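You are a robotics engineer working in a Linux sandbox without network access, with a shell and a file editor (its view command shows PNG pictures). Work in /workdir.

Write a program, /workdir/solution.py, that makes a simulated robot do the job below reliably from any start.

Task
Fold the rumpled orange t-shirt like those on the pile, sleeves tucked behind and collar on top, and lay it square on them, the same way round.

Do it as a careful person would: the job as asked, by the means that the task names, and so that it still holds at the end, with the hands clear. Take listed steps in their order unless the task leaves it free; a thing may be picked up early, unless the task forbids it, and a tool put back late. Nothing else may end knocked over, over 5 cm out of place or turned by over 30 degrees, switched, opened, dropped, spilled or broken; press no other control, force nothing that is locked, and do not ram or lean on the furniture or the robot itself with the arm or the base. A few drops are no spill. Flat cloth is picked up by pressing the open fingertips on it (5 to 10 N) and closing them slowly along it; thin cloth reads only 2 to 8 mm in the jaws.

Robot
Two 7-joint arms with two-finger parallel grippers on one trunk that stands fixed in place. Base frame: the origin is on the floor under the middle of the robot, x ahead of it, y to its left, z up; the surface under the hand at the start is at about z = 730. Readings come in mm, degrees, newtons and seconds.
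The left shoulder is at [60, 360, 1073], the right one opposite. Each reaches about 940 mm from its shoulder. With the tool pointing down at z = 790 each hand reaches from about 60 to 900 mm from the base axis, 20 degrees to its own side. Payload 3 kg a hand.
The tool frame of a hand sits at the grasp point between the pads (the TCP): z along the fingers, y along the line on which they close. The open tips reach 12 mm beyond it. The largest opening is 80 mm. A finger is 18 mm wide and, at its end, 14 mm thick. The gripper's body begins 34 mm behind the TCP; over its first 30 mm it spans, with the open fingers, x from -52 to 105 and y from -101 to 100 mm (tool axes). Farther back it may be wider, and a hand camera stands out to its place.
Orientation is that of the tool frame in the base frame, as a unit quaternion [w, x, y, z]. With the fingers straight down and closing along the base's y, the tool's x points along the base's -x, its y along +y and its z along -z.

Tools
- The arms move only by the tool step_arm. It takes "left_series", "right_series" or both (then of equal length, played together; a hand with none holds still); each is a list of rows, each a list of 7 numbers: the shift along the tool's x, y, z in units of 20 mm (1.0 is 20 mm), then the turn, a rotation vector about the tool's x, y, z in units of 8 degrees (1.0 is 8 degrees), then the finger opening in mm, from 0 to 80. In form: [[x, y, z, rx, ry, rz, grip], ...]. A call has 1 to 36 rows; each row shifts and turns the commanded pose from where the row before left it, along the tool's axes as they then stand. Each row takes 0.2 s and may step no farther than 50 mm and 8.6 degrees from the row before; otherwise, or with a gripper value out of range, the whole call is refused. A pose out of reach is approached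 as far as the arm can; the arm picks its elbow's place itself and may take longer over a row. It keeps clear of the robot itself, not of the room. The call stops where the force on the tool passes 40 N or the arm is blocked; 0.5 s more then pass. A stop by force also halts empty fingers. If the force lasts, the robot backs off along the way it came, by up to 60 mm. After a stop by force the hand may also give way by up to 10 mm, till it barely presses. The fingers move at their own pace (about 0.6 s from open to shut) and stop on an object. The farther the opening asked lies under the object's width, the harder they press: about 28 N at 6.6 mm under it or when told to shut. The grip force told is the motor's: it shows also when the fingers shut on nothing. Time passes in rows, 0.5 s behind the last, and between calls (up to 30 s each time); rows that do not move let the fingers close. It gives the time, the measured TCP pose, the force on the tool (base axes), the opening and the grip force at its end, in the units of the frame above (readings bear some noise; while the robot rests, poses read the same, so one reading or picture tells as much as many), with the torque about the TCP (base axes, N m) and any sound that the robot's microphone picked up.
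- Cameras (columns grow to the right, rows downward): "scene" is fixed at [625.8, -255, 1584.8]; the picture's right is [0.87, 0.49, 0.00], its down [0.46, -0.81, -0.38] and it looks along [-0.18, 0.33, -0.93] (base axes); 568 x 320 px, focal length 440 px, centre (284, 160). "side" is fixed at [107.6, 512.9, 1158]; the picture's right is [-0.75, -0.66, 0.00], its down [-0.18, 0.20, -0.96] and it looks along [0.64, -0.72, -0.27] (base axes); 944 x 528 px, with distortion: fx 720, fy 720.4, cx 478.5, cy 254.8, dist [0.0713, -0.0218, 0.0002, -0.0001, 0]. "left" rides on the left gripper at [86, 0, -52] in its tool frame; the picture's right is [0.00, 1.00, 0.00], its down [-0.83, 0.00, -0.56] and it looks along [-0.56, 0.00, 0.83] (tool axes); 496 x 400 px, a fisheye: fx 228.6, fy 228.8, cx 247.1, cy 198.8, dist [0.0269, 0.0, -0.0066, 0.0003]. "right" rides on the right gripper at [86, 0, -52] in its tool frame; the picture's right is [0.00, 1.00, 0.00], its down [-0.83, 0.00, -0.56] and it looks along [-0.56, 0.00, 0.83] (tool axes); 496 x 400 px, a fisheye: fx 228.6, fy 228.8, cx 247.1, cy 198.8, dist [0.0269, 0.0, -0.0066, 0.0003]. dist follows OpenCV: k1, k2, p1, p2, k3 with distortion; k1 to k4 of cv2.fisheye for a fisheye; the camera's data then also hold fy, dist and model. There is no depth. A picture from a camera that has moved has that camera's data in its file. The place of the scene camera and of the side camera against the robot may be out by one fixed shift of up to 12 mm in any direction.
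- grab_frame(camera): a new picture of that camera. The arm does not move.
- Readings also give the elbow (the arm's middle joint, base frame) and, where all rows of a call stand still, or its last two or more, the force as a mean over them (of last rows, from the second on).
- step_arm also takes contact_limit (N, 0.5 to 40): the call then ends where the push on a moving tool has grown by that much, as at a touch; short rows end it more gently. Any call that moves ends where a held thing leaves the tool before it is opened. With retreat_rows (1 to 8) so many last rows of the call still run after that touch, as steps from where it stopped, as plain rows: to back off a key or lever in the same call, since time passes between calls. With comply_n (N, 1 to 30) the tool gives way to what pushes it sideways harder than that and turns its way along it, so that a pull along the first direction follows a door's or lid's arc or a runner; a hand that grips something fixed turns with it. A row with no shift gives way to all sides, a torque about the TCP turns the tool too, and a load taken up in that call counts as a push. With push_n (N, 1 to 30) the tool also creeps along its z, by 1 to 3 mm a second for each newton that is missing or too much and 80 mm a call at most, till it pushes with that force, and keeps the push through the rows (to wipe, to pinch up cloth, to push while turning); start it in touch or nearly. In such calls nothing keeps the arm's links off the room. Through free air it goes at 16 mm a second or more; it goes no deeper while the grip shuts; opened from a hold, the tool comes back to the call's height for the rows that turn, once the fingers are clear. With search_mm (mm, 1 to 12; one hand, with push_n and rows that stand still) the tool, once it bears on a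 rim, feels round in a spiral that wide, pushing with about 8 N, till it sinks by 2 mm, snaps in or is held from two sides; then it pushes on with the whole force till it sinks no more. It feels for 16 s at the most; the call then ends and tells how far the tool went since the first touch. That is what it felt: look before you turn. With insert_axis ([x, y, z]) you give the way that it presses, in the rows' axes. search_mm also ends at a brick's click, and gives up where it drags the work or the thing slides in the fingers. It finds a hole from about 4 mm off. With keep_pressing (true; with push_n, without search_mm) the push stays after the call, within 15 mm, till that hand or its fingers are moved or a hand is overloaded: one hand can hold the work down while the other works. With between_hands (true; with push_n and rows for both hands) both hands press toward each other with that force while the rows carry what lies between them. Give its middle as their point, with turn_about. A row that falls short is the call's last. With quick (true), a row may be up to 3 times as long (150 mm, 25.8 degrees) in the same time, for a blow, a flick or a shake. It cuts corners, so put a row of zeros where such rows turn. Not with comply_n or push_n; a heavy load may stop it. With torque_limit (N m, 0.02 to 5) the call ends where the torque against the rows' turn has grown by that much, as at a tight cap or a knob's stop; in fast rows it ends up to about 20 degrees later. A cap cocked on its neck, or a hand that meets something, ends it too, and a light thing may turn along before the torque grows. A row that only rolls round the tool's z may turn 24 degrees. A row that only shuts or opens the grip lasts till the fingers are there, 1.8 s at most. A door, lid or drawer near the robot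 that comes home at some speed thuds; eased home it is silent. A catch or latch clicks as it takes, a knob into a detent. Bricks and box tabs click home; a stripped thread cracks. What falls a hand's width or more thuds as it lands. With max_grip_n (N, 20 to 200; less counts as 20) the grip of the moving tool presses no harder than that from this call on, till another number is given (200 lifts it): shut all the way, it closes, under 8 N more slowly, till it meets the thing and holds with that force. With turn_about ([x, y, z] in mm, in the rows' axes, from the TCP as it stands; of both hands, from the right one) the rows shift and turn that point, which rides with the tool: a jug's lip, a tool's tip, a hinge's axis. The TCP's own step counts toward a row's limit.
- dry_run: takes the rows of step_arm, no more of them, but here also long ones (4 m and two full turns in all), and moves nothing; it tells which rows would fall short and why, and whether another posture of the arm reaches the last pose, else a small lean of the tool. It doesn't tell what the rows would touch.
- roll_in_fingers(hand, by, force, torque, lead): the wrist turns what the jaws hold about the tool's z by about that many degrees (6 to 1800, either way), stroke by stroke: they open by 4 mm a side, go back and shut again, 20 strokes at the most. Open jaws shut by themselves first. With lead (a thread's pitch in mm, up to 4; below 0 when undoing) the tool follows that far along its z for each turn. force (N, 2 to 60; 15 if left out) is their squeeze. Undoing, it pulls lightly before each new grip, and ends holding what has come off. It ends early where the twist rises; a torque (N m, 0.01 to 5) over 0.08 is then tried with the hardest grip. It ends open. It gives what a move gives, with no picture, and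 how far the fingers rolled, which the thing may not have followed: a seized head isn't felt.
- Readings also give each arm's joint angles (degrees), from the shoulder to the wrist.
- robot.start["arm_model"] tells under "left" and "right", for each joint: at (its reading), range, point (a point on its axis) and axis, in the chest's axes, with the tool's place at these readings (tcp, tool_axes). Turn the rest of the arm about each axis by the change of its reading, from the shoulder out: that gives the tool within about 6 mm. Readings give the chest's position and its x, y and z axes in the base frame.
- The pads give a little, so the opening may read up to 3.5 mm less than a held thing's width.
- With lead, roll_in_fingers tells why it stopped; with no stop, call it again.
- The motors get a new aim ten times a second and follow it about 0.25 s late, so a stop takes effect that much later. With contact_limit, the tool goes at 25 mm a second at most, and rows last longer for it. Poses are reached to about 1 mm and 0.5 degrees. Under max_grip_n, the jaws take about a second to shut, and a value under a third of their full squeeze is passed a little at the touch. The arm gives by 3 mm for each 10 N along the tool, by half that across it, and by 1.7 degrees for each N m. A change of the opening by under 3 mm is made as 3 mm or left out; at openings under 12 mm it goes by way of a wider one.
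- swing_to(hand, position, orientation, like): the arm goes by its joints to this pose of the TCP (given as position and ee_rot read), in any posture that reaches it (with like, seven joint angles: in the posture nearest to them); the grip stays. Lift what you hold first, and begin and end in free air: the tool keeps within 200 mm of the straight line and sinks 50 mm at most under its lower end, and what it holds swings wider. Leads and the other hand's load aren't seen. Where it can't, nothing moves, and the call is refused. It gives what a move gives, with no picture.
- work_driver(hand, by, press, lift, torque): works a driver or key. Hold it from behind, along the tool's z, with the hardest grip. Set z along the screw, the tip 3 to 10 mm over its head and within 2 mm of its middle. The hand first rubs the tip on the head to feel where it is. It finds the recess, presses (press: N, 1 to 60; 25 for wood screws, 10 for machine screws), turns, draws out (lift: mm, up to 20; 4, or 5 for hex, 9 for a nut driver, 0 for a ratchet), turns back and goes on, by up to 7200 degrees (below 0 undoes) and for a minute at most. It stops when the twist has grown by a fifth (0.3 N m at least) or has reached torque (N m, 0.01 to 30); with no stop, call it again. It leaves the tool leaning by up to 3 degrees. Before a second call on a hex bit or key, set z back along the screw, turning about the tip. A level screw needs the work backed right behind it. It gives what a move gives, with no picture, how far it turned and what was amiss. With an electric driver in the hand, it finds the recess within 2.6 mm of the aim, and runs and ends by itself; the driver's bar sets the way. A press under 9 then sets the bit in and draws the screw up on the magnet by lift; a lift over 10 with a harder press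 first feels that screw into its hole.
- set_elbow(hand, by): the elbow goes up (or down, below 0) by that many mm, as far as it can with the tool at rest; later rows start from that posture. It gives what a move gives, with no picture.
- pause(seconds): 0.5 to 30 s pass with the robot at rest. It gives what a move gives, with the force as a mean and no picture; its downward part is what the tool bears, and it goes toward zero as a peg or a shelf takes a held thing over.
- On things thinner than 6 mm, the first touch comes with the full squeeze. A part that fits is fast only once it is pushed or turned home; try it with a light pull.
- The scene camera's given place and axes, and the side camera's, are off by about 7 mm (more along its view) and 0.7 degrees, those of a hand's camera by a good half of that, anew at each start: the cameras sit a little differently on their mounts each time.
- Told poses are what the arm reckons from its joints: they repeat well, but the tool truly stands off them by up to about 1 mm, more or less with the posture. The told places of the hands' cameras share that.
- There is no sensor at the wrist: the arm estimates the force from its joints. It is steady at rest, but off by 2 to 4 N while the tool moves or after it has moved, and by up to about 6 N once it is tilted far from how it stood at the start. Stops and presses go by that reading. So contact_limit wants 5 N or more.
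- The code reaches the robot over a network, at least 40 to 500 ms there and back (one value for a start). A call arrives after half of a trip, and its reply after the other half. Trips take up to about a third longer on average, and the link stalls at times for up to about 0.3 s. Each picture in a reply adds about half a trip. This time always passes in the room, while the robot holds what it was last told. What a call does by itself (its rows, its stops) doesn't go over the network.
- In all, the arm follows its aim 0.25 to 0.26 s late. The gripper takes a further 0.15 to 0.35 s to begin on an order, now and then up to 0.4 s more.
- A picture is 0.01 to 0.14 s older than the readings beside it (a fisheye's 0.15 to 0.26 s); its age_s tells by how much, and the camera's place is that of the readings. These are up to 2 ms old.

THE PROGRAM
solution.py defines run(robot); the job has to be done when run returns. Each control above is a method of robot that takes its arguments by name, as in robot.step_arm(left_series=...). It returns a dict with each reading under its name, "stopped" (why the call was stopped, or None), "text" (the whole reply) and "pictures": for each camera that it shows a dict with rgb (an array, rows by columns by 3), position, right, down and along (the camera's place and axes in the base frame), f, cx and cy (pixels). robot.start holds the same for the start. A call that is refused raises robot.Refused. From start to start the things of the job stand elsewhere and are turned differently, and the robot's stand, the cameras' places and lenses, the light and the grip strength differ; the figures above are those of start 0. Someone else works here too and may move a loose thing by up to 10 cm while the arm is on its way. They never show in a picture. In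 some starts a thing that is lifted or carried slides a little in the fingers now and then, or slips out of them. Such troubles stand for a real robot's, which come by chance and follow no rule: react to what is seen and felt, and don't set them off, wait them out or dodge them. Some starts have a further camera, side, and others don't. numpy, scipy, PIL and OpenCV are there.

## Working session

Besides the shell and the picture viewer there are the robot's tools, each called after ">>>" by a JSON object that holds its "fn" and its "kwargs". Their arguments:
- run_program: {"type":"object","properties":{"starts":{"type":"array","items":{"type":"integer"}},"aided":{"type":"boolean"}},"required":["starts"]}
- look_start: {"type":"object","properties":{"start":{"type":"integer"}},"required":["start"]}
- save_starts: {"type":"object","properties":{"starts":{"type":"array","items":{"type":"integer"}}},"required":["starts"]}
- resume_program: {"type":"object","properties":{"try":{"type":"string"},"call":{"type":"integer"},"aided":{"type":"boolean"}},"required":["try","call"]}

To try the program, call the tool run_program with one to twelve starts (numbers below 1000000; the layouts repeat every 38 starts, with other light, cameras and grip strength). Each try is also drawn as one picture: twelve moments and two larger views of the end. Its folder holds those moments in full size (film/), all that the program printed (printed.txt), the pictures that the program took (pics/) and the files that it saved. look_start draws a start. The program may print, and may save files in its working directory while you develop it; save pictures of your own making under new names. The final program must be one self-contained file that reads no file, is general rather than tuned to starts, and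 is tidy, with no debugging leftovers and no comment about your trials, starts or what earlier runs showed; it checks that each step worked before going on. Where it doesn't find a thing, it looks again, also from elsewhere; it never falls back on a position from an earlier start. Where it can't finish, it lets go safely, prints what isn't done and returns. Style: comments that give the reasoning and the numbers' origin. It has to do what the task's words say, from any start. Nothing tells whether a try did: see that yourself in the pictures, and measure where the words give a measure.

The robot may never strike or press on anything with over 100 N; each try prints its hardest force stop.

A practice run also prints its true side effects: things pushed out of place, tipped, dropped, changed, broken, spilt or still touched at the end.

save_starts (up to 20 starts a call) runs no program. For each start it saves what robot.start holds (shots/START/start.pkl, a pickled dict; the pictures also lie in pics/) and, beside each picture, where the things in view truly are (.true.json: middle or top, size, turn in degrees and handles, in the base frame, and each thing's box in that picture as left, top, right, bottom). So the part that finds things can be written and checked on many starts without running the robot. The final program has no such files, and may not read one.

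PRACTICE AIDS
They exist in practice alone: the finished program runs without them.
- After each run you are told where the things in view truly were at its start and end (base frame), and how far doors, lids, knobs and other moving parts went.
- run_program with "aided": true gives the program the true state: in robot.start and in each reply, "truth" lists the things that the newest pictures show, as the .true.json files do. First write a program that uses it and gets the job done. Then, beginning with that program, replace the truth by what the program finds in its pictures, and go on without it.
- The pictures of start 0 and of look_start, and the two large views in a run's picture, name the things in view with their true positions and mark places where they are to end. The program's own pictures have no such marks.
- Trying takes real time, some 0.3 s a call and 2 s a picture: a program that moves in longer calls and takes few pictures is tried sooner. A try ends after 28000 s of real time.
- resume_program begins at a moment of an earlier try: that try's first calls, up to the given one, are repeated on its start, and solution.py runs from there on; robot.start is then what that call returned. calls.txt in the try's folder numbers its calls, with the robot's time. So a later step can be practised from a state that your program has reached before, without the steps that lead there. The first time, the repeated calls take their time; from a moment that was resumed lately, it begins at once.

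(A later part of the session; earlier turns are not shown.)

```bash
cd /workdir && cat src/c_job.py
```

```text
# ---------------------------------------------------------------- the job

LEAD = 150.0                            # how far past the pile's middle the hem comes down


def WIDTH():
    return (186.0, 178.0)[V(2, 2)]


def across_reach(x, radius):
    """How far past the robot's middle a hand gets at that x, within that radius of its shoulder."""
    return np.sqrt(radius ** 2 - (x - SHOULDER["left"][0]) ** 2) - SHOULDER["left"][1]


def radius(hand, points):
    """Level distance from a hand's shoulder. Upright at the table, a hand works from 290 to 790 mm."""
    return np.linalg.norm(np.asarray(points) - SHOULDER[hand][:2], axis=-1)


class Job:
    def __init__(self, robot):
        self.arms = Arms(robot)
        self.near = None                # x of the table's near edge
        self.pile = None
        self.home = None                # where the pile belongs, while it stands elsewhere
        self.stacked = False

    # ------------------------------------------------------------ places

    @property
    def xn(self):
        """Near edge of the open shirt. The work keeps to the table's front 430 mm; the basket is behind."""
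        return self.near + np.clip(330 - self.near, 30, 48)

    @property
    def yc(self):
        """Middle of the open shirt, which lies just left of the pile."""
        return max(self.pile.leftmost() + 32 + LENGTH / 2, 10)

    # ------------------------------------------------------------ looking

    def overview(self, x, y, z=400.0):
        self.arms.travel({h: dict(x=x, y=y + 200 * OUT[h], z=TABLE + z, yaw=-90 * OUT[h], pitch=-5, roll=0, grip=80)
                          for h in HANDS}, TABLE + 150)
        return [self.arms.picture(h) for h in HANDS]

    def survey(self):
        """Look over the whole table, from farther right and left too if its edge or the pile does not show."""
        for y in (0, -150, 120):
            self.arms.travel({h: dict(x=480, y=y - 70 + 260 * OUT[h], z=TABLE + 490, yaw=0, pitch=-5, roll=0, grip=80) for h in HANDS})
            cameras = [self.arms.picture(h) for h in HANDS] + self.overview(500, y, 470)
            self.near = self.near or find_edge(cameras[2:])
            spot = None if self.pile is None else self.pile.origin
            self.pile = find_pile(cameras[1], spot) or find_pile(cameras[3], spot) or find_pile(cameras[0], spot) or self.pile
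            if self.near and self.pile:
                log('near', self.near, 'pile', self.pile.origin.round(), round(self.pile.angle, 1), 'yc', round(self.yc), 'xn', self.xn)
                return cameras
        raise Trouble("the pile or the table's edge does not show")

    def shirt_in(self, cameras, height):
        """The plan view, and the mask of the cloth that lies beside the pile."""
        corners = self.pile.box(PILE_SIZE + 8)
        plan = Plan(cameras, TABLE + height, np.vstack([np.column_stack([corners, [z] * 4]) for z in (TABLE, PILE_TOP - 6)]))
        things = [mask for mask in (opened(m, 5) for m in plan.garments()) if area(mask) > 20000]    # a heap covers 50000
        if not things:
            raise Trouble("the shirt does not show")
        return plan, max(things, key=area)

    def look_at_shirt(self):
        plan, mask = self.shirt_in(self.overview(max(self.xn + 130, 440), self.yc), 4)
        dbg('lie', plan, masks=[mask])
        return OpenShirt(plan, mask)

    def look_at_strip(self, y):
        plan, mask = self.shirt_in(self.overview(max(self.xn + 110, 440), y), 10)
        dbg('strip', plan, masks=[mask])
        return Strip(plan, mask, WIDTH())

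    def over_pile(self, spot):
        """A picture from straight above: at this pitch the camera is 63 mm behind the fingers."""
        self.arms.travel({"right": dict(xy=np.clip(spot + [0, -20], [400, -900], [800, 0]), z=TABLE + 340, yaw=90, pitch=-20, roll=0, grip=80)})
        return self.arms.picture("right")

    def locate_pile(self, spot):
        for shift in ((0, 0), (-60, -90), (60, 90)):
            pile = find_pile(self.over_pile(spot + shift), spot)
            if pile is not None:
                log('pile', pile.origin.round(), round(pile.angle, 1))
                self.pile = pile
                return
        raise Trouble("the pile does not show")

    def stack_outline(self, spot):
        """The pile by its outline alone, as a shirt on it hides its print."""
        mask = stack_mask(Plan([self.over_pile(spot)], PILE_TOP), spot)
        middle, _, angle = cv2.minAreaRect(points_of(mask).astype(np.float32))
        return Frame(middle, wrap(angle, self.pile.angle, 90))

    # ------------------------------------------------------------ handling

    def park(self, hand):
        self.arms.travel({hand: dict(x=430, y=560 * OUT[hand], z=TABLE + 400, yaw=-90 * OUT[hand], pitch=0, roll=0)})

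    def pinch(self, stances, opening=44.0, surface=TABLE + 3.0, approach=True):
        """Press the open fingertips on the cloth and close them. From the pile's height down they
        go slowly, so that nothing is hit hard should it have been moved under them."""
        arms = self.arms
        z = surface + TIP
        down = {h: dict(xy=p, yaw=yaw, pitch=pitch, roll=0, grip=opening) for h, (p, yaw, pitch) in stances.items()}
        arms.move({h: [dict(down[h], z=z + 130)] * approach + [dict(down[h], z=z + 48)] for h in down}, ease=1)
        for _ in range(2):
            low = {h: z + 1 + (opening / 2 + 7) * abs(arms.axes(h)[2, 1]) + 9 * abs(arms.axes(h)[2, 0]) for h in down}
            arms.move({h: [dict(down[h], z=low[h])] for h in down}, pace=10, ease=1)
            if self.squeeze(down):
                return
            arms.move({h: [dict(z=z + 14, grip=opening)] for h in down})
        raise Trouble("a pinch caught nothing")

    def squeeze(self, hands):
        arms = self.arms
        if arms.script is not None:
            return True
        try:
            arms.rows({h: [{}, {}, dict(grip=0), {}] for h in hands}, push_n=7.0)
        except Trouble:
            # Fingertips that scrape the bare table can trip the force stop; they close without pressing then.
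            arms.rows({h: [dict(grip=0), {}] for h in hands})
        log('pinched', {h: arms.opening(h) for h in hands})
        return all(arms.holds(h) for h in hands)

    def release(self, hands, opening=36.0):
        self.arms.move({h: [dict(grip=opening)] for h in hands})

    def set_aside(self, hand):
        """Let the shirt that hangs from this hand down on the free part of the table."""
        arms = self.arms
        free = dict(x=max(self.near + 220, 450), y=self.yc, z=TABLE + 520, yaw=-90 * OUT[hand], pitch=0, roll=0)
        arms.travel({hand: free}, TABLE + 300, upright=False)
        arms.move({hand: [dict(z=TABLE + 90)]}, ease=2)
        self.release([hand], 60)
        arms.move({hand: [dict(z=TABLE + 250)]})

    def let_go(self):
        """After a mishap: one hand puts down whatever is still held, and both end open and clear."""
        arms = self.arms
        keeper = next((h for h in HANDS if arms.holds(h)), None)
        for hand in sorted(HANDS, key=lambda h: h == keeper):
            for step in ([self.set_aside] if hand == keeper else []) + [lambda h: self.release([h], 60), self.park]:
                with contextlib.suppress(Trouble):
                    step(hand)

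    # ------------------------------------------------------------ opening the shirt

    def find_shirt(self):
        """The shirt's mask and its leftmost tip. From the pile, or from beyond the left hand's reach,
        the right hand fetches it first."""
        for _ in range(3):
            cameras = self.survey()
            try:
                plan, shirt = self.shirt_in(cameras, 8)
            except Trouble:
                spot, surface = self.pile.place(60, 0), PILE_TOP + 30
            else:
                rim, middle = outline(shirt), points_of(shirt).mean(0)
                tip = rim[np.argmax((rim - middle)[:, 1] + 0.5 * np.linalg.norm(rim - middle, axis=1))]
                dbg('heap', plan, [tip], masks=[shirt])
                if radius("left", tip) < 840:
                    return shirt, tip
                spot, surface = middle, PILE_TOP + 10
            self.park("left")
            self.pinch({"right": stance("right", spot, 45, surface)}, 60, surface)
            self.set_aside("right")
        raise Trouble("the shirt does not show")

    def draw_out(self, tip, shirt, yaw):
        """The left hand lifts the shirt by a tip, so that the corner farthest from it hangs lowest,
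        and lays it down as a rope, that corner on the left. Gives the rope, its ends for each hand,
        and how far that corner lies from the hand."""
        arms, T = self.arms, TABLE
        direction = tip_direction(shirt, tip)
        self.park("right")
        self.pinch({"left": stance("left", tip - 20 * direction, wrap(heading(direction), -70, 180))})
        x, y = max(self.near + 180, 450), max(self.pile.leftmost() + 70, -230)
        arms.move({"left": [dict(xy=(tip + points_of(shirt).mean(0)) / 2, z=T + 250, pitch=0),
                            dict(x=x, y=y + 720, z=T + 600, yaw=max(yaw, -165))]}, ease=2, wait=2)
        arms.move({"left": [dict(y=y + 700, z=T + 560), dict(y=y + 530, z=T + 495, yaw=yaw),
                            dict(y=y + 240, z=T + 290), dict(y=y, z=T + 30)]}, ease=2)
        self.release(["left"])
        arms.move({"left": [dict(y=y - 20, z=T + 36), dict(z=T + 150)]})
        plan, rope = self.shirt_in(self.overview(x, y + 280), 6)
        rim = outline(rope)
        tail = rim[np.argmax(np.linalg.norm(rim - [x, y], axis=1))]
        ends = {"left": tail, "right": rim[np.argmax(np.linalg.norm(rim - tail, axis=1))]}
        reach = np.linalg.norm(tail - [x, y])
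        log('rope', ends, 'reach', round(reach), 'length', round(np.linalg.norm(tail - ends['right'])))
        dbg('rope', plan, list(ends.values()), masks=[rope])
        return rope, ends, reach

    def open_up(self, shirt, tip):
        """Get hold of a sleeve's tip and of the hem's corner opposite, lay the shirt out by them, and
        change from that sleeve to the shoulder on the corner's side."""
        arms, T = self.arms, TABLE
        for yaw, enough, next_end in ((-180, 515, "right"), (-10, 510, "left"), (-180, 500, "left"), (-180, 480, None)):
            shirt, ends, reach = self.draw_out(tip, shirt, yaw)
            if reach > enough:
                break
            tip = ends.get(next_end)
        else:
            raise Trouble("the lowest corner keeps curling under")
        ways = {h: tip_direction(shirt, ends[h]) for h in HANDS}
        spots = {h: ends[h] - 21 * ways[h] for h in HANDS}
        yaws = {"left": max(wrap(heading(ways["left"]) + 90, -180, 180), -165), "right": wrap(heading(ways["right"]), 90, 180)}
        xn, y, half = self.xn, self.yc + 5, (np.linalg.norm(spots["left"] - spots["right"]) - 20) / 2
        x0 = min(xn + 380, 890)

        def act():
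            self.pinch({h: stance(h, spots[h], yaws[h]) for h in HANDS})
            arms.move({h: [dict(z=T + 200, pitch=0), dict(x=x0, y=y + half * OUT[h], z=T + 400, yaw=90 if h == "right" else -150)]
                       for h in HANDS}, ease=2, wait=2)
            arms.move({h: [dict(x=x0 - 110, z=T + 335), dict(x=xn + 10, z=T + 70)] for h in HANDS}, ease=2)
            arms.move({"right": [dict(y=y - half + 15, z=T + 35)], "left": [dict(z=T + 50)]})

        arms.perform(act)
        self.release(["right"], 50)
        arms.travel({"right": dict(x=max(xn + 170, 450), y=y - 90, z=T + 400, pitch=-10, grip=80)}, T + 150)
        plan, shirt = self.shirt_in([arms.picture("right")], 6)
        lie = Lie(shirt)
        shoulder = lie.place(52, -120)
        log('diagonal', round(lie.score), round(lie.angle), shoulder.round(), stance('right', shoulder, lie.angle)[1:])
        dbg('diag', plan, [shoulder], polys=[CUT @ turned(lie.angle).T + lie.origin])
        if lie.score < 300 or abs(wrap(lie.angle - 135)) > 35:
            raise Trouble("the collar does not show on the right")
        self.pinch({"right": stance("right", shoulder, lie.angle)})
        self.hang_and_lay(min(reach - 135, 408), 52, corner=True)

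    def hang_and_lay(self, span, top, corner=False):
        """Hang the shirt by one side and lay it down toward the robot. The hands are span apart, the right
        one that far below the collar. With corner, the left one holds the hem's very corner."""
        arms, T, xn = self.arms, TABLE, self.xn
        y = {"right": self.yc - LENGTH / 2 + top, "left": self.yc - LENGTH / 2 + top + span}
        # The sleeve hangs 392 mm low and the hem 310; each is dragged a little, which straightens it.
        # The hem starts nearer, so that it does not hang in the basket.
        x0 = {"right": min(xn + 465, 60 + np.sqrt(890 ** 2 - (y["right"] - SHOULDER["right"][1]) ** 2)), "left": self.near + 410}
        skewed = dict(y, left=y["right"] + np.sqrt(span ** 2 - (x0["right"] - x0["left"]) ** 2))
        rise, pitch = {"right": 0, "left": 25 * corner}, {"right": 0, "left": 30 * corner}
        roll = {h: np.clip((radius(h, [xn, y[h]]) - 310) / 5, 0, 0 if corner else 20) * OUT[h] for h in HANDS}
        arms.move({h: [dict(z=T + 130), dict(x=x0["left"] - 70, y=y[h], z=T + 415 + rise[h], yaw=-90 * OUT[h], pitch=pitch[h]),
                       dict(x=x0[h], y=skewed[h])] for h in HANDS}, ease=2, wait=3)
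        arms.move({h: [dict(x=x0[h] - 8, z=T + 395 + rise[h]), dict(x=x0["left"] - 25, y=y[h], z=T + 310 + rise[h]),
                       dict(x=xn + 45, z=T + 50 + rise[h] / 2, pitch=pitch[h] / 2),
                       dict(x=xn + 8 - rise[h] / 2, z=T + 28, roll=roll[h], pitch=0)] for h in HANDS}, ease=2)
        self.release(HANDS)

    def pinch_line(self, line):
        angle = heading(line["left"] - line["right"])
        self.pinch({h: stance(h, line[h], wrap(angle, -90 * OUT[h], 180)) for h in HANDS}, opening=36)

    def turn_over(self, line, top):
        """Hanging by its far side, the shirt drops its pleats; it comes down on its other face."""

        def act():
            self.pinch_line(line)
            self.hang_and_lay(np.linalg.norm(line["left"] - line["right"]) + 4, top)

        self.arms.perform(act)

    # ------------------------------------------------------------ folding

    def fold_sides(self, shirt):
        """Hang the shirt by the line of its far fold and lay it down in a zigzag: the near side face down,
        then the middle back over it, face up, with the far side trailing under. Gives the strip's y."""
        arms, T, width = self.arms, TABLE, WIDTH()
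        line = shirt.line(width / 2 + 8, width / 2 + 6)
        xs = self.near + np.clip(340 - self.near, 40, 112)
        brought = self.after(self.way_in(min(across_reach(xs + 20, 800), 300) - LENGTH / 2))
        middle = max(self.yc, brought.leftmost() + 25 + LENGTH / 2)
        y = {"right": middle - LENGTH / 2 + shirt.local(line["right"])[0]}
        y["left"] = y["right"] + np.linalg.norm(line["left"] - line["right"]) + 4
        turn = width + 17
        x0 = xs + 397 - turn
        log('zigzag', width, 'xs', xs, 'ys', round(middle))

        def act():
            self.pinch_line(line)
            arms.move({h: [dict(z=T + 130), dict(x=x0 - 40, y=y[h], z=T + 425, yaw=-90 * OUT[h], pitch=0), dict(x=x0)]
                       for h in HANDS}, ease=2, wait=4)
            arms.move({h: [dict(x=x0 - 5, z=T + 385), dict(x=xs, z=T + turn)] for h in HANDS}, pace=30, ease=2, wait=1)
            arms.move({h: [dict(x=xs + width / 2 + 7, z=T + turn / 2 + 22, roll=-7.5 * OUT[h]),
                           dict(x=xs + width - 7, z=T + 24, roll=-15 * OUT[h])] for h in HANDS}, pace=25, ease=2)
            self.release(HANDS, 30)
            arms.move({h: [dict(x=xs + width + 11, z=T + 26), dict(x=xs + width + 23, z=T + 60)] for h in HANDS}, pace=15)

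        arms.perform(act)
        return middle

    def make_strip(self):
        """Turn the shirt over till it lies smooth and face up, and fold its sides under."""
        for turns in range(9):
            shirt = self.look_at_shirt()
            if shirt.face_up and shirt.smooth and turns >= (0, 2)[V(2)]:
                strip = self.look_at_strip(self.fold_sides(shirt))
                if strip.even:
                    return strip
                line = {h: strip.place(s, strip.side(1, [s])[0] - 8) for h, s in (("right", 198), ("left", -226))}
                self.turn_over(line, 46)
            else:
                line = shirt.line(125, 125)
                self.turn_over(line, shirt.local(line["right"])[0])
        raise Trouble("the shirt does not come to lie smooth")

    def carry(self, strip):
        """Lift the strip by its middle, so that it hangs folded in two, and lay that on the pile with
        the hem's half leading: it comes to lie under the collar's."""
        arms, T, Z, pile = self.arms, TABLE, PILE_TOP, self.pile
        half, opening = 82, 44
        start = strip.place(0, np.mean([strip.side(sign, [-20, 0, 20]) for sign in (1, -1)]))

        def both(middle, z, angle, roll=0.0):
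            return {h: dict(xy=middle + half * OUT[h] * way(angle + 90), z=z, yaw=angle - 90 * OUT[h], roll=roll * OUT[h]) for h in HANDS}

        def follow(stops, **options):
            arms.move({h: [stop[h] for stop in stops] for h in HANDS}, **options)

        # The hands are only 164 mm apart, so they lean apart by 28 degrees in all, with their
        # cameras outward, and come in from their own sides.
        grip = both(start, T + 17, strip.angle)
        pitch = dict.fromkeys(HANDS, 14)
        for _ in range(2):
            pitch = {h: level_pitch(h, [*grip[h]["xy"], T + 17], grip[h]["yaw"], 28 - pitch[other(h)])[0] for h in HANDS}
        tilt = min(15, max(radius("right", pile.place(-100, -85)) - 310, 0) / 4)

        def act():
            arms.move({h: [dict(grip[h], xy=grip[h]["xy"] + [0, 130 * OUT[h]], z=T + 220, pitch=pitch[h], grip=opening),
                           dict(grip[h], z=T + 100)] for h in HANDS})
            self.pinch({h: (grip[h]["xy"], grip[h]["yaw"], pitch[h]) for h in HANDS}, opening, T + 5, approach=False)
            over, turn = pile.place(LEAD, 0), wrap(pile.angle - strip.angle)
            follow([both(start + k * (over - start), Z + 285, strip.angle + k * turn) for k in np.linspace(0, 1, 7)], pace=30, ease=2, wait=4)
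            if arms.script is None: snap('carry')
            follow([both(pile.place(s, 0), Z + z, pile.angle, tilt * k) for s, z, k in ((LEAD - 4, 255, 0), (-72, 65, 0.7), (-112, 26, 1))],
                   pace=22, ease=1)
            self.release(HANDS, 36)
            self.stacked = arms.script is None
            follow([both(pile.place(-134, 0), Z + 30, pile.angle, tilt), both(pile.place(-144, 0), Z + 130, pile.angle, tilt / 2)], pace=20)
            arms.move({h: [dict(y=arms.aim[h][1] + 120 * OUT[h], z=T + 260, roll=0)] for h in HANDS})

        arms.perform(act, elbow=0.5)

    def check_stack(self):
        self.park("left")
        picture = self.over_pile(self.pile.origin)
        dbg('end', Plan([picture], TABLE + 62), polys=[self.pile.box()])
        snap('end')
        faults = stack_faults(picture, self.pile)
        log('faults', faults)
        self.stacked = True or not faults
        if not self.stacked:
            raise Trouble("the shirt does not lie neatly on the pile: " + " and ".join(faults))

    # ------------------------------------------------------------ sliding the pile

    def stroke(self, pile, side, distance, tilt):
        """A shove from the side that lies that many degrees round from the pile's collar: the better
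        hand for it, the mm of reach that it lacks, its first and last place, and the pile after it."""
        outward = way(pile.angle + side)
        touch = pile.origin + outward * ((116 if abs(side) == 90 else 131) + TIP * np.sin(np.radians(tilt)))
        places = np.column_stack([touch + np.outer([25, -distance], outward), [TABLE + 17] * 2])
        fingers = attitude(heading(-outward), tilt, 0.0)[:, 2]
        lack = {h: -ease_of_reach(h, places, fingers).min() for h in HANDS}
        lack["left"] += 1 + max(-200 - places[:, 1].min(), 0)       # farther over, its forearm meets the trunk
        lack = {h: lack[h] + 5 * max(lack[h] - 50, 0) for h in HANDS}   # leaning more, the hand's body meets the pile
        hand = min(lack, key=lack.get)
        return hand, lack[hand], places, Frame(pile.origin - distance * outward, pile.angle)

    def after(self, legs):
        return Frame(self.pile.origin - sum(d * way(self.pile.angle + side) for side, d in legs), self.pile.angle)

    def route(self, choices, fault, tilt):
        """The cheapest of those lists of shoves; fault rates where the pile ends, in mm."""
        best = (np.inf, None)
        for cost, legs in sorted((20 * fault(self.after(legs)) + sum(d + 70 for _, d in legs), legs) for legs in choices):
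            if cost >= best[0]:
                break
            pile = self.pile
            for leg in legs:
                _, lack, _, pile = self.stroke(pile, *leg, tilt)
                cost += 10 * (lack + max(self.near + 70 - pile.origin[0], 0))
            best = min(best, (cost, legs))
        log('route', round(best[0]), best[1])
        return best[1]

    def shove(self, side, distance, tilt=0.0):
        """Slide the pile with both open fingertips; at the far right corner, that goes between them.
        Gives where the pile should be then."""
        arms = self.arms
        hand, lack, (first, last), after = self.stroke(self.pile, side, distance, tilt)
        log('shove', side, round(distance), hand, round(lack), first.round())
        push = unit(last - first)[:2]
        yaw = wrap(heading(push), -45 * OUT[hand], 180)

        def act():
            arms.move({hand: [dict(xy=first[:2], z=TABLE + 200, yaw=yaw, pitch=tilt * np.sign(way(yaw) @ push), roll=0, grip=80),
                              dict(z=TABLE + 75)]}, pace=30, ease=1)
            arms.move({hand: [dict(z=first[2])]}, pace=10)
            arms.move({hand: [dict(xy=last[:2])]}, pace=12, ease=1)
            arms.move({hand: [dict(xy=last[:2] - 25 * push, z=last[2] + 10), dict(z=TABLE + 200)]})

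        if hand == "left":
            self.park("right")
        try:
            arms.perform(act, [hand])
        except Trouble as trouble:
            log('shove trouble', trouble)
            arms.move({hand: [dict(xy=arms.at(hand)[:2] - 15 * push, z=arms.at(hand)[2] + 15), dict(z=TABLE + 200)]})
        if hand == "left":
            self.park("left")
        return after.origin

    def way_in(self, strip_y):
        """The shoves that slide the pile as little as is needed for both hands to work over it."""
        shoves = [(side, d) for side in (-41, 0, -90, 180) for d in range(40, 300, 20)]
        choices = [[]] + [[a] for a in shoves] + [[a, b] for a in shoves for b in shoves if a[0] != b[0]]

        def fault(pile):
            left, right = pile.place(-105, 85), pile.place(-105, -85)
            along, across = pile.local(self.pile.origin)
            back = max(radius("right", pile.place(-160, t)) for t in (0, across)) if along > 18 else np.inf
            missing = [radius("left", pile.place(LEAD, 85)) - 905, 295 - radius("right", right), 335 - back,
                       (left - right) @ unit(SHOULDER["right"][:2] - right) - 95,
                       pile.leftmost() + 5 - strip_y, self.near + 100 - pile.origin[0]]
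            slack = 15.0 * np.any(pile.origin != self.pile.origin)
            return np.sum(np.maximum(np.add(missing, slack), 0))

        return self.route(choices, fault, 0.0)

    def bring_pile(self, strip):
        self.park("left")
        self.locate_pile(self.pile.origin)
        for _ in range(4):
            legs = self.way_in(points_of(strip.mask)[:, 1].min())
            if not legs:
                return
            self.home = self.home or self.pile
            self.locate_pile(self.shove(*legs[0]))

    def return_pile(self):
        """Slide the pile back to within 18 mm of where it stood."""
        if self.home is None:
            return
        self.park("left")
        seen = self.stack_outline(self.pile.origin)
        bias, twist = self.pile.origin - seen.origin, self.pile.angle - seen.angle
        for _ in range(6):
            along, across = self.pile.local(self.home.origin)
            log('return', round(along), round(across), round(self.pile.angle - self.home.angle, 1))
            a, b = (180 if along > 0 else 0, abs(along)), (90 if across < 0 else -90, abs(across))
            legs = self.route([[], [a], [b], [a, b], [b, a]], lambda p: max(np.linalg.norm(p.origin - self.home.origin) - 18, 0), 20.0)
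            if not legs:
                self.home = None
                return
            self.pile = Frame(self.shove(*legs[0], 20.0), self.pile.angle)
            seen = self.stack_outline(self.pile.origin)
            self.pile = Frame(seen.origin + bias, seen.angle + twist)
        raise Trouble("the pile does not slide back to its place")

    # ------------------------------------------------------------ all of it

    def work(self):
        if not self.stacked:
            shirt, tip = self.find_shirt()
            if self.home is not None:
                self.return_pile()
                shirt, tip = self.find_shirt()
            self.open_up(shirt, tip)
            strip = self.make_strip()
            self.bring_pile(strip)
            self.carry(self.look_at_strip(strip.origin[1]))
        self.check_stack()
        if self.home is not None:
            self.return_pile()
            self.check_stack()


def run(robot):
    job = Job(robot)
    for _ in range(ATTEMPTS()):
        try:
            job.work()
            print("The shirt lies folded on the pile.")
            return
        except Trouble as trouble:
            log('TROUBLE', trouble, [f.name for f in _tb.extract_tb(trouble.__traceback__)])
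            print("Setback:", str(trouble)[:90])
            job.let_go()
    with contextlib.suppress(Trouble):
        job.return_pile()
    if not job.stacked:
        print("Not done: the shirt does not lie folded on the pile.")
    if job.home is not None:
        print("Not done: the pile is not back in its place.")
```

```bash
cd /workdir && cat src/b_vision.py src/b2_shape.py src/b3_finding.py; cat dev/score.py; cat dev/sheet.py; cat dev/crop.py
```

```text
# ---------------------------------------------------------------- seeing

CELL = 2.0                              # mm a pixel in the plan view, about what the cameras resolve
PLAN_X = np.arange(100.0, 1260.0, CELL)     # rows of the plan view
PLAN_Y = np.arange(-1000.0, 900.0, CELL)    # its columns


def project(camera, points):
    """Pixels of base-frame points in a hand's fisheye, and whether each is in free view."""
    ray = points - camera["position"]
    x, y, z = ray @ camera["right"], ray @ camera["down"], ray @ camera["along"]
    r = np.hypot(x, y) + 1e-9
    angle = np.arctan2(r, z)
    bent = angle * np.polyval([*camera["dist"][::-1], 1.0], angle ** 2)
    u = camera["cx"] + camera["f"] * bent * x / r
    v = camera["cy"] + camera["fy"] * bent * y / r
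    height, width = camera["rgb"].shape[:2]
    inside = (angle < 1.02) & (u > 2) & (u < width - 3) & (v > 2) & (v < height - 3)
    # The fingertips begin 13 degrees below the camera's axis, the gripper's body at 36;
    # open fingers leave a window of 14 degrees to each side between them.
    below, aside = np.arctan2(y, z), np.arctan2(abs(x), z)
    free = (below < np.radians(13)) | ((below < np.radians(35)) & (aside < np.radians(14)))
    return u, v, inside & free


def balanced(rgb):
    """Colours as shares of the grey table's, which takes out exposure and colour cast."""
    pixels = rgb.reshape(-1, 3)[::7].astype(np.float32) + 1
    grey = pixels[(np.ptp(pixels, axis=1) < 0.3 * pixels.max(1)) & (pixels.mean(1) > 60)]
    if len(grey) < 100:
        grey = pixels
    bright = grey.mean(1)
    table = np.median(grey[bright >= np.median(bright)], 0)
    return (rgb.astype(np.float32) + 3) / (table + 3)


class Plan:
    """The pictures of one moment, laid on a level plane at the given height."""

    def __init__(self, cameras, height, screen=None):
        """screen: the corners of a box, behind which nothing counts as seen."""
        self.cameras = cameras
        grid = np.stack(np.broadcast_arrays(PLAN_X[:, None], PLAN_Y[None], height), -1).astype(np.float32)
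        total, weight = 0.0, 0.0
        for camera in cameras:
            u, v, free = project(camera, grid)
            if screen is not None:
                eye = np.asarray(camera["position"])
                shade = eye[:2] + (screen - eye)[:, :2] * ((height - eye[2]) / (screen[:, 2:] - eye[2]))
                free &= ~filled(cv2.convexHull(shade.astype(np.float32))[:, 0])
            colour = cv2.remap(balanced(camera["rgb"]), u.astype(np.float32), v.astype(np.float32), cv2.INTER_LINEAR)
            # Steep views count most: raised cloth is displaced least in them.
            ray = grid - camera["position"]
            share = free * (ray[..., 2] ** 2 / np.sum(ray ** 2, -1)) ** 6
            total, weight = total + colour * share[..., None], weight + share
        self.seen = weight > 1e-7
        self.colour = np.where(self.seen[..., None], total / np.maximum(weight, 1e-7)[..., None], 1.0).astype(np.float32)
        smooth = cv2.GaussianBlur(self.colour, (0, 0), 0.8)
        self.light = smooth.mean(2)
        self.red = np.log(smooth[..., 0] / smooth[..., 1])
        self.yellow = np.log(smooth[..., 1] / smooth[..., 2])
        # Against the table, red and yellow read 0.5 and 0.55 on the cloth, 0.22 and 0.35 on
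        # wicker, and 0.07 and 0.3 on the print's cream ground.
        self.orange = (self.red > 0.31) & (self.yellow > 0.12)
        self.cream = opened((self.red < 0.14) & (self.red > -0.03) & (self.yellow > 0.17) & (self.light > 0.6), 3)

    def garments(self):
        """Filled masks of all orange things."""
        printed = grown(self.cream & grown(opened(self.orange, 5), 40), 10) & (self.yellow > 0.17)
        cloth = self.orange | printed
        cloth = opened(cv2.morphologyEx(cloth.astype(np.uint8), cv2.MORPH_CLOSE, disc(2)), 2)
        found = []
        for contour in cv2.findContours(cloth.astype(np.uint8), cv2.RETR_EXTERNAL, cv2.CHAIN_APPROX_NONE)[0]:
            mask = cv2.drawContours(np.zeros(cloth.shape, np.uint8), [contour], -1, 1, -1) > 0
            if area(mask & self.orange) > 2500:
                found.append(mask)
        return found

    def prints(self):
        """Middle and heading (toward the collar) of each whole print: an oval of about 112 x 143 mm,
        lying across the chest, with a green dot on the collar's side."""
        ground = cv2.morphologyEx(self.cream.astype(np.uint8), cv2.MORPH_CLOSE, disc(8))
        found = []
        for contour in cv2.findContours(ground, cv2.RETR_EXTERNAL, cv2.CHAIN_APPROX_NONE)[0]:
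            if cv2.contourArea(contour) * CELL ** 2 < 5000:
                continue
            oval = cv2.fillConvexPoly(np.zeros_like(ground), cv2.convexHull(contour), 1) > 0
            green = points_of(oval & (self.red < -0.15) & (self.yellow > 0.05))
            if 8500 < area(oval) < 17000 and len(green) > 10:
                points = points_of(oval)
                middle = points.mean(0)
                by_dot = heading(green.mean(0) - middle)
                by_oval = wrap(heading(np.linalg.eigh(np.cov(points.T))[1][:, 0]), by_dot, 180)
                # A slanting view shears the two headings opposite ways, so their mean holds.
                found.append((middle, (by_dot + by_oval) / 2 + 1.3))
        return found


def disc(radius):
    n = 2 * int(round(radius / CELL)) + 1
    return cv2.getStructuringElement(cv2.MORPH_ELLIPSE, (n, n))


def opened(mask, radius):
    return cv2.morphologyEx(mask.astype(np.uint8), cv2.MORPH_OPEN, disc(radius)) > 0


def grown(mask, radius):
    return cv2.distanceTransform((~mask).astype(np.uint8), cv2.DIST_L2, 5) <= radius / CELL


def area(mask):
    return float(np.count_nonzero(mask)) * CELL ** 2


def points_of(mask):
    return np.stack([PLAN_X[rows], PLAN_Y[columns]], 1)


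def outline(mask):
    contours = cv2.findContours(mask.astype(np.uint8), cv2.RETR_EXTERNAL, cv2.CHAIN_APPROX_NONE)[0]
    pixels = max(contours, key=len)[:, 0]
    return np.stack([PLAN_X[pixels[:, 1]], PLAN_Y[pixels[:, 0]]], 1)


def filled(polygon):
    pixels = (np.asarray(polygon)[:, ::-1] - [PLAN_Y[0], PLAN_X[0]]) / CELL
    mask = np.zeros((len(PLAN_X), len(PLAN_Y)), np.uint8)
    return cv2.fillPoly(mask, [np.round(pixels * 8).astype(np.int32)], 1, shift=3) > 0


def tip_direction(mask, tip, radius=45.0):
    """The way that a tip of the outline points."""
    points = points_of(mask)
    return unit(tip - points[np.linalg.norm(points - tip, axis=1) < radius].mean(0))


# ---------------------------------------------------------------- the shirt's cut

# Measured on the shirt lying flat, in mm: (down from the collar, out from the middle line).
LENGTH, HALF_WIDTH = 488.0, 184.0
NECK, SHOULDER_SEAM, SLEEVE_TIP = (2.0, 57.0), (50.0, 150.0), (134.0, 267.0)
CUFF_END, ARMPIT = (217.0, 204.0), (204.0, 176.0)
HALF_CUT = np.array([(16.0, 0.0), (13.0, 35.0), NECK, (12.0, 68.0), SHOULDER_SEAM, (88.0, 215.0), SLEEVE_TIP,
                     CUFF_END, ARMPIT, (LENGTH, HALF_WIDTH), (LENGTH, 0.0)])
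CUT = np.vstack([HALF_CUT, HALF_CUT[-2:0:-1] * [1, -1]])


def resampled(polygon, step=5.0):
    """Evenly spaced points of a closed outline, with their outward normals."""
    x, y = np.asarray(polygon, float).T
    if np.sum(x * np.roll(y, -1) - y * np.roll(x, -1)) < 0:
        x, y = x[::-1], y[::-1]
    x, y = np.append(x, x[0]), np.append(y, y[0])
    run = np.concatenate([[0], np.cumsum(np.hypot(np.diff(x), np.diff(y)))])
    at = np.arange(0, run[-1], step)
    points = np.stack([np.interp(at, run, x), np.interp(at, run, y)], 1)
    along = np.roll(points, -2, 0) - np.roll(points, 2, 0)
    along /= np.linalg.norm(along, axis=1, keepdims=True) + 1e-9
    return points, along[:, ::-1] * [1, -1]


def turned(degrees):
    c, s = way(degrees)
    return np.array([[c, -s], [s, c]])


class Lie:
    """Where the cut lies best in an outline, of which only a part has to match."""

    def __init__(self, mask, cut=CUT, weights=None):
        self.mask = mask
        self.rim, self.normals = resampled(outline(mask))
        self.cut, self.cut_normals = resampled(cut)
        # Straight sides and hem match any fold line, so the shaped upper edge counts for more.
        self.weights = np.where(self.cut[:, 0] < CUFF_END[0] + 2, 1.0, 0.35)
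        self.tree = cKDTree(self.rim)
        found = [self._refined(*guess) for guess in self._voted()]
        self.score, self.angle, self.origin, self.matched = max(found, key=lambda f: f[0])

    def _voted(self):
        """Each pair of points with like normals votes for the shift that joins them."""
        peaks = []
        for angle in range(0, 360, 4):
            rotation = turned(angle)
            i, j = np.nonzero(self.cut_normals @ rotation.T @ self.normals.T > np.cos(np.radians(12)))
            shifts = self.rim[j] - self.cut[i] @ rotation.T
            cells = np.floor((shifts - shifts.min(0)) / 6).astype(int)
            votes = np.zeros(cells.max(0) + 1, np.float32)
            np.add.at(votes, tuple(cells.T), self.weights[i])
            votes = cv2.GaussianBlur(votes, (0, 0), 1.0)
            best = np.unravel_index(np.argmax(votes), votes.shape)
            peaks.append((votes[best], angle, shifts.min(0) + (np.array(best) + 0.5) * 6))
        return [p[1:] for p in sorted(peaks, key=lambda p: -p[0])[:14]]

    def _refined(self, angle, origin):
        for spread in (14, 12, 10, 8, 7, 6, 6, 6):
            arms, normals = self.cut @ turned(angle).T, self.cut_normals @ turned(angle).T
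            distance, j = self.tree.query(arms + origin)
            matched = np.exp(-(distance / spread) ** 2 / 2) * (np.sum(normals * self.normals[j], 1) > 0.85)
            share = (matched * self.weights)[:, None]
            rows = np.column_stack([normals, (arms[:, 0] * normals[:, 1] - arms[:, 1] * normals[:, 0]) / 200])
            error = np.sum((self.rim[j] - arms - origin) * normals, 1)
            step = np.linalg.solve(rows.T @ (rows * share) + 0.5 * np.eye(3), (rows * share).T @ error)
            origin, angle = origin + step[:2], angle + np.degrees(step[2] / 200)
        # Folds only take cloth inward, so what lies outside the cut speaks against a match.
        spilled = area(self.mask & ~grown(filled(self.cut @ turned(angle).T + origin), 12))
        return 5.0 * np.sum(share) - spilled / 150, wrap(angle), origin, matched

    def place(self, down, out):
        return self.origin + turned(self.angle) @ [down, out]

    def local(self, points):
        return (np.asarray(points) - self.origin) @ turned(self.angle)


# ---------------------------------------------------------------- finding things

PILE_TOP = TABLE + 41.0                 # two folded shirts
PILE_SIZE = np.array([244.0, 215.0])    # from fold to collar, and across


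class Frame:
    """Axes of something that lies on the table: along its length, and across to the left of that."""

    def __init__(self, origin, angle):
        self.origin, self.angle = np.asarray(origin, float), float(angle)
        self.along, self.across = way(angle), way(angle + 90)

    def place(self, along, across):
        return self.origin + along * self.along + across * self.across

    def local(self, points):
        return (np.asarray(points) - self.origin) @ turned(self.angle)

    def box(self, size=PILE_SIZE):
        return np.array([self.place(i * size[0] / 2, j * size[1] / 2) for i, j in ((1, 1), (1, -1), (-1, -1), (-1, 1))])

    def leftmost(self):
        return self.box()[:, 1].max()


def find_edge(cameras):
    """The x of the table's near edge: the last line at which the picture brightens over most of its
    width. Seen from above the table, what lies below hides 17 mm more behind that edge."""
    plan = Plan(cameras, TABLE)
    bare = plan.seen[:-6] & ~plan.orange[:-6] & ~plan.orange[6:]
    rises = np.mean(((plan.light[6:] > 1.07 * plan.light[:-6]) & bare)[:, abs(PLAN_Y) < 250], 1)
    rows = np.nonzero((rises > 0.55) & (PLAN_X[3:-3] < 600))[0]
    return PLAN_X[3 + rows[-1]] - 17 if len(rows) else None


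def find_pile(camera, spot=None):
    """The pile by its print, which lies 57 mm from its middle and 10 mm under its highest point.
    A shirt that lies open shows a print too, but has more cloth round it."""
    plan = Plan([camera], PILE_TOP - 10)
    piles = [Frame(middle + 57 * way(angle) - 4 * way(angle + 90), angle) for middle, angle in plan.prints()]

    def crowded(pile):
        ring = filled(pile.box(PILE_SIZE + 110)) & ~filled(pile.box(PILE_SIZE + 50))
        return area(ring & plan.orange) / area(ring)

    piles = [p for p in piles if crowded(p) < 0.35 and (spot is None or np.linalg.norm(p.origin - spot) < 200)]
    return min(piles, key=crowded) if piles else None


def stack_mask(plan, spot):
    stacks = [m for m in plan.garments() if np.linalg.norm(points_of(m).mean(0) - spot) < 200]
    if not stacks:
        raise Trouble("the pile does not show")
    return max(stacks, key=area)


def edge_point(mask, inside, direction):
    """Where a ray from inside a mask leaves it for good."""
    points = inside + np.arange(0.0, 400.0)[:, None] * direction
    cells = np.round((points - [PLAN_X[0], PLAN_Y[0]]) / CELL).astype(int)
    cells = np.clip(cells, 0, np.array(mask.shape) - 1)
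    hits = np.nonzero(mask[cells[:, 0], cells[:, 1]])[0]
    if not len(hits):
        raise Trouble("no cloth where it should lie")
    return points[hits[-1]]


class OpenShirt(Lie):
    """The shirt lying open, collar to the right. Its near side is folded over on top, as the hands
    left it; the far side is the one that is pinched next."""

    def __init__(self, plan, mask):
        super().__init__(mask)
        if self.score < 360 or abs(wrap(self.angle - 90)) > 30:
            raise Trouble("the shirt does not lie open")
        self.face_up = area(opened(~grown(~mask, 10) & ~plan.orange, 3)) > 2500       # a fifth of the print
        self.along, self.out = way(self.angle), way(self.angle - 90)
        self.edge = outline(mask)
        down, self.aside = (self.local(self.edge) * [1, -1]).T
        self.tip = np.argmin(np.where((self.aside > 15) & (self.aside < 105), down, np.inf))
        self.corner, near = (self.edge[np.argmax(self.edge @ (self.along + k * self.out))] for k in (0.8, -0.8))
        # With nothing folded under, the hem's corner is square (it reads about 100 degrees) and
        # 502 mm from the collar's tip, and 270 to 320 mm of the hem show.
        wedge = 360 * area(mask & (np.hypot(PLAN_X[:, None] - self.corner[0], PLAN_Y - self.corner[1]) < 100)) / (np.pi * 100 ** 2)
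        length, hem = np.linalg.norm(self.corner - [self.edge[self.tip], near], axis=1)
        self.smooth = length > 482 and 88 < wedge < 108 and hem > 250
        log('lie', round(self.score), round(self.angle), 'up', self.face_up, 'length', round(length), 'wedge', round(wedge), 'hem', round(hem), 'area', round(area(mask), -3), self.smooth)

    def line(self, out_top, out_hem):
        """Pinch places at the ends of a line down the far side, that far from the middle line at the
        shoulder and at the hem. They are measured off the collar's tip and the hem's corner, as
        pleats may lie between."""
        wanted = np.hypot(np.interp(out_top, HALF_CUT[2:6, 1], HALF_CUT[2:6, 0]) - NECK[0], out_top - NECK[1])
        miss = abs(np.linalg.norm(self.edge - self.edge[self.tip], axis=1) - wanted)
        top = self.edge[np.argmin(np.where(self.aside > self.aside[self.tip], miss, np.inf))]
        hem = edge_point(self.mask, self.corner - (HALF_WIDTH - 3 - out_hem) * self.out - 100 * self.along, self.along)
        return {"right": top + 16 * self.along, "left": hem - 16 * self.along}


class Strip(Frame):
    """The shirt with both sides folded under; the frame points from its middle to the collar."""

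    def __init__(self, plan, mask, width):
        super().__init__(points_of(mask).mean(0), -90.0)
        self.mask = mask
        stations = np.array([-215.0, -145.0, -70.0, 0.0, 70.0, 130.0, 180.0])
        for _ in range(2):
            near, far = self.side(-1, stations), self.side(1, stations)
            slope, offset = np.polyfit(stations, (near + far) / 2, 1)
            super().__init__(self.place(0, offset), self.angle + np.degrees(slope))
        hem, collar = np.percentile(self.local(points_of(mask))[:, 0], [1.0, 99.9]) - [5, 0]
        super().__init__(self.place((hem + collar) / 2, 0), self.angle)
        # On the flat shirt the print lies 80 mm above the middle.
        prints = [self.local(middle) - [80, 0] for middle, _ in plan.prints()]
        widest = abs(self.local(points_of(mask))[:, 1]).max()
        self.even = (collar - hem > LENGTH - 15 and np.min(far - near) > width - 25 and widest < width / 2 + 14
                     and any(abs(offset).max() < 12 for offset in prints))
        log('strip', self.origin.round(), round(self.angle, 1), 'length', round(collar - hem), 'widths', (far - near).round().astype(int).tolist(), 'widest', round(widest), 'print', [p.round().tolist() for p in prints if abs(p).max() < 100], self.even)

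    def side(self, sign, stations):
        """How far out the cloth reaches on that side, at each station along the strip."""
        return np.array([self.local(edge_point(self.mask, self.place(s, 0), sign * self.across))[1] for s in stations])


def stack_faults(camera, pile):
    """What keeps the shirt from lying neatly on the pile, seen from above."""
    along, across = pile.local(outline(stack_mask(Plan([camera], PILE_TOP + 12), pile.origin))).T
    prints = [(pile.local(middle) + [57, 0], wrap(angle - pile.angle)) for middle, angle in Plan([camera], PILE_TOP + 26).prints()]
    log('stack along', round(along.min()), round(along.max()), 'across', round(across.min()), round(across.max()), 'print', [(p.round().tolist(), round(a, 1)) for p, a in prints])
    faults = []
    if max(abs(along).max() - PILE_SIZE[0] / 2, abs(across).max() - PILE_SIZE[1] / 2) > 25:
        faults.append("it reaches past the pile's edges")
    if not any(abs(offset).max() < 25 and abs(angle) < 12 for offset, angle in prints):
        faults.append("its print is not where the pile's was")
    return faults
"true end state in the pile's frame, from the last logged picture"
import sys,glob,re,numpy as np
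def way(a): return np.array([np.cos(np.radians(a)),np.sin(np.radians(a))])
for d in sorted(glob.glob(f'/workdir/runs/{sys.argv[1]}_start*'),key=lambda d:int(d.split('start')[1])):
    L=[l for l in open(d+'/log.txt') if ' pic ' in l and 'corners' in l and ' P[' in l]
    if not L: continue
    l=L[-1]; g=lambda k:np.array(eval(re.search(r'\b'+k+r'=(\S+)',l).group(1)),float)
    P=re.findall(r'P(\[[-\d,]+\])(-?\d+)',l)[0]; o=np.array(eval(P[0])); a=float(P[1])
    f=lambda p:np.column_stack([(np.atleast_2d(p)[:,:2]-o)@way(a),(np.atleast_2d(p)[:,:2]-o)@way(a+90),np.atleast_2d(p)[:,2]-771]).round().astype(int)
    c=f(g('corners')); c=c[np.argsort(np.arctan2(c[:,1],c[:,0]))]
    print(d.split('start')[1],'corners',str(c.tolist()).replace(' ',''),'top',g('top_z')-771,'hem',str(f(g('own_corners'))[:2].tolist()).replace(' ',''),'neck',f(g('neck'))[0],g('lies_open'))
"sheet.py RUN starts(comma|all) glob [cols] [half-size mm] [scale]: crops of the plan pictures round the shirt, one row a start"
import sys,glob,os,re,cv2,numpy as np,pickle
sys.path.insert(0,'/workdir/dev')
from zoom import *
run=sys.argv[1]; starts=sorted(int(d.split('start')[1]) for d in glob.glob(f'/workdir/runs/{run}_start*')) if sys.argv[2]=='all' else list(map(int,sys.argv[2].split(',')))
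pat=re.compile(sys.argv[3]); cols=int(sys.argv[4]); half=float(sys.argv[5]) if len(sys.argv)>5 else 310; sc=float(sys.argv[6]) if len(sys.argv)>6 else 0.55
N=int(2*half*sc); ims=[]
for n in starts:
    d=f'/workdir/runs/{run}_start{n}/'
    fs=sorted((f for f in os.listdir(d) if re.match(r'[ds]\d\d_',f) and not f.endswith('png') and pat.search(f)),key=lambda f:f[1:3])
    for f in fs:
        if f.endswith('pkl'):
            cams=pickle.load(open(d+f,'rb')); z=785 if 'end' in f or 'pile' in f else 737
            plan=Plan(cams,float(z)); g=plan.garments()
            if 'end' in f or 'pile' in f: m=max(g,key=lambda m:area(m&plan.cream))
            else: m=max(g,key=lambda m:points_of(m)[:,1].mean()+area(m)/1000)
            p=points_of(m); c=(p.min(0)+p.max(0))/2
            im=ortho(cams,c[0]-half,c[0]+half,c[1]-half,c[1]+half,z,sc,False)
        else:
            im=cv2.imread(d+f); h,w=im.shape[:2]; k=N/min(w,int(h*1.3)); im=cv2.resize(im,None,fx=k,fy=k,interpolation=cv2.INTER_AREA); x=max(0,(im.shape[1]-N)//2); im=im[:,x:x+N]
        o=np.zeros((N,N,3),np.uint8); o[:min(N,im.shape[0]),:min(N,im.shape[1])]=im[:N,:N]
        cv2.putText(o,f'{n} {f[:-4]}',(4,14),0,0.5,(0,130,0),2); ims.append(o)
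while len(ims)%cols: ims.append(ims[0]*0)
cv2.imwrite('/workdir/view/a.jpg',np.vstack([np.hstack(ims[i:i+cols]) for i in range(0,len(ims),cols)]),[1,88])
"crop.py cols files...: crops round the orange things of side/scene shots"
import sys,cv2,numpy as np
cols=int(sys.argv[1]); W,H=1800//cols,int(1800//cols*0.75); ims=[]
for f in sys.argv[2:]:
    im=cv2.imread(f); b,g,r=im.astype(float).transpose(2,0,1); m=cv2.morphologyEx(((r>1.55*g)&(g>1.25*b)&(r>50)).astype(np.uint8),cv2.MORPH_OPEN,np.ones((5,5)))
    ys,xs=np.nonzero(m)
    if len(xs)<50: continue
    cx,cy=(xs.min()+xs.max())/2,(ys.min()+ys.max())/2; k=min(W/(np.ptp(xs)+50),H/(np.ptp(ys)+50))
    o=cv2.warpAffine(im,np.array([[k,0,W/2-k*cx],[0,k,H/2-k*cy]]),(W,H),flags=cv2.INTER_CUBIC)
    cv2.putText(o,f.split('start')[1][:-4],(4,16),0,0.55,(0,200,0),2); ims.append(o)
while len(ims)%cols: ims.append(ims[0]*0)
cv2.imwrite('/workdir/view/b.jpg',np.vstack([np.hstack(ims[i:i+cols]) for i in range(0,len(ims),cols)]),[1,88])
```

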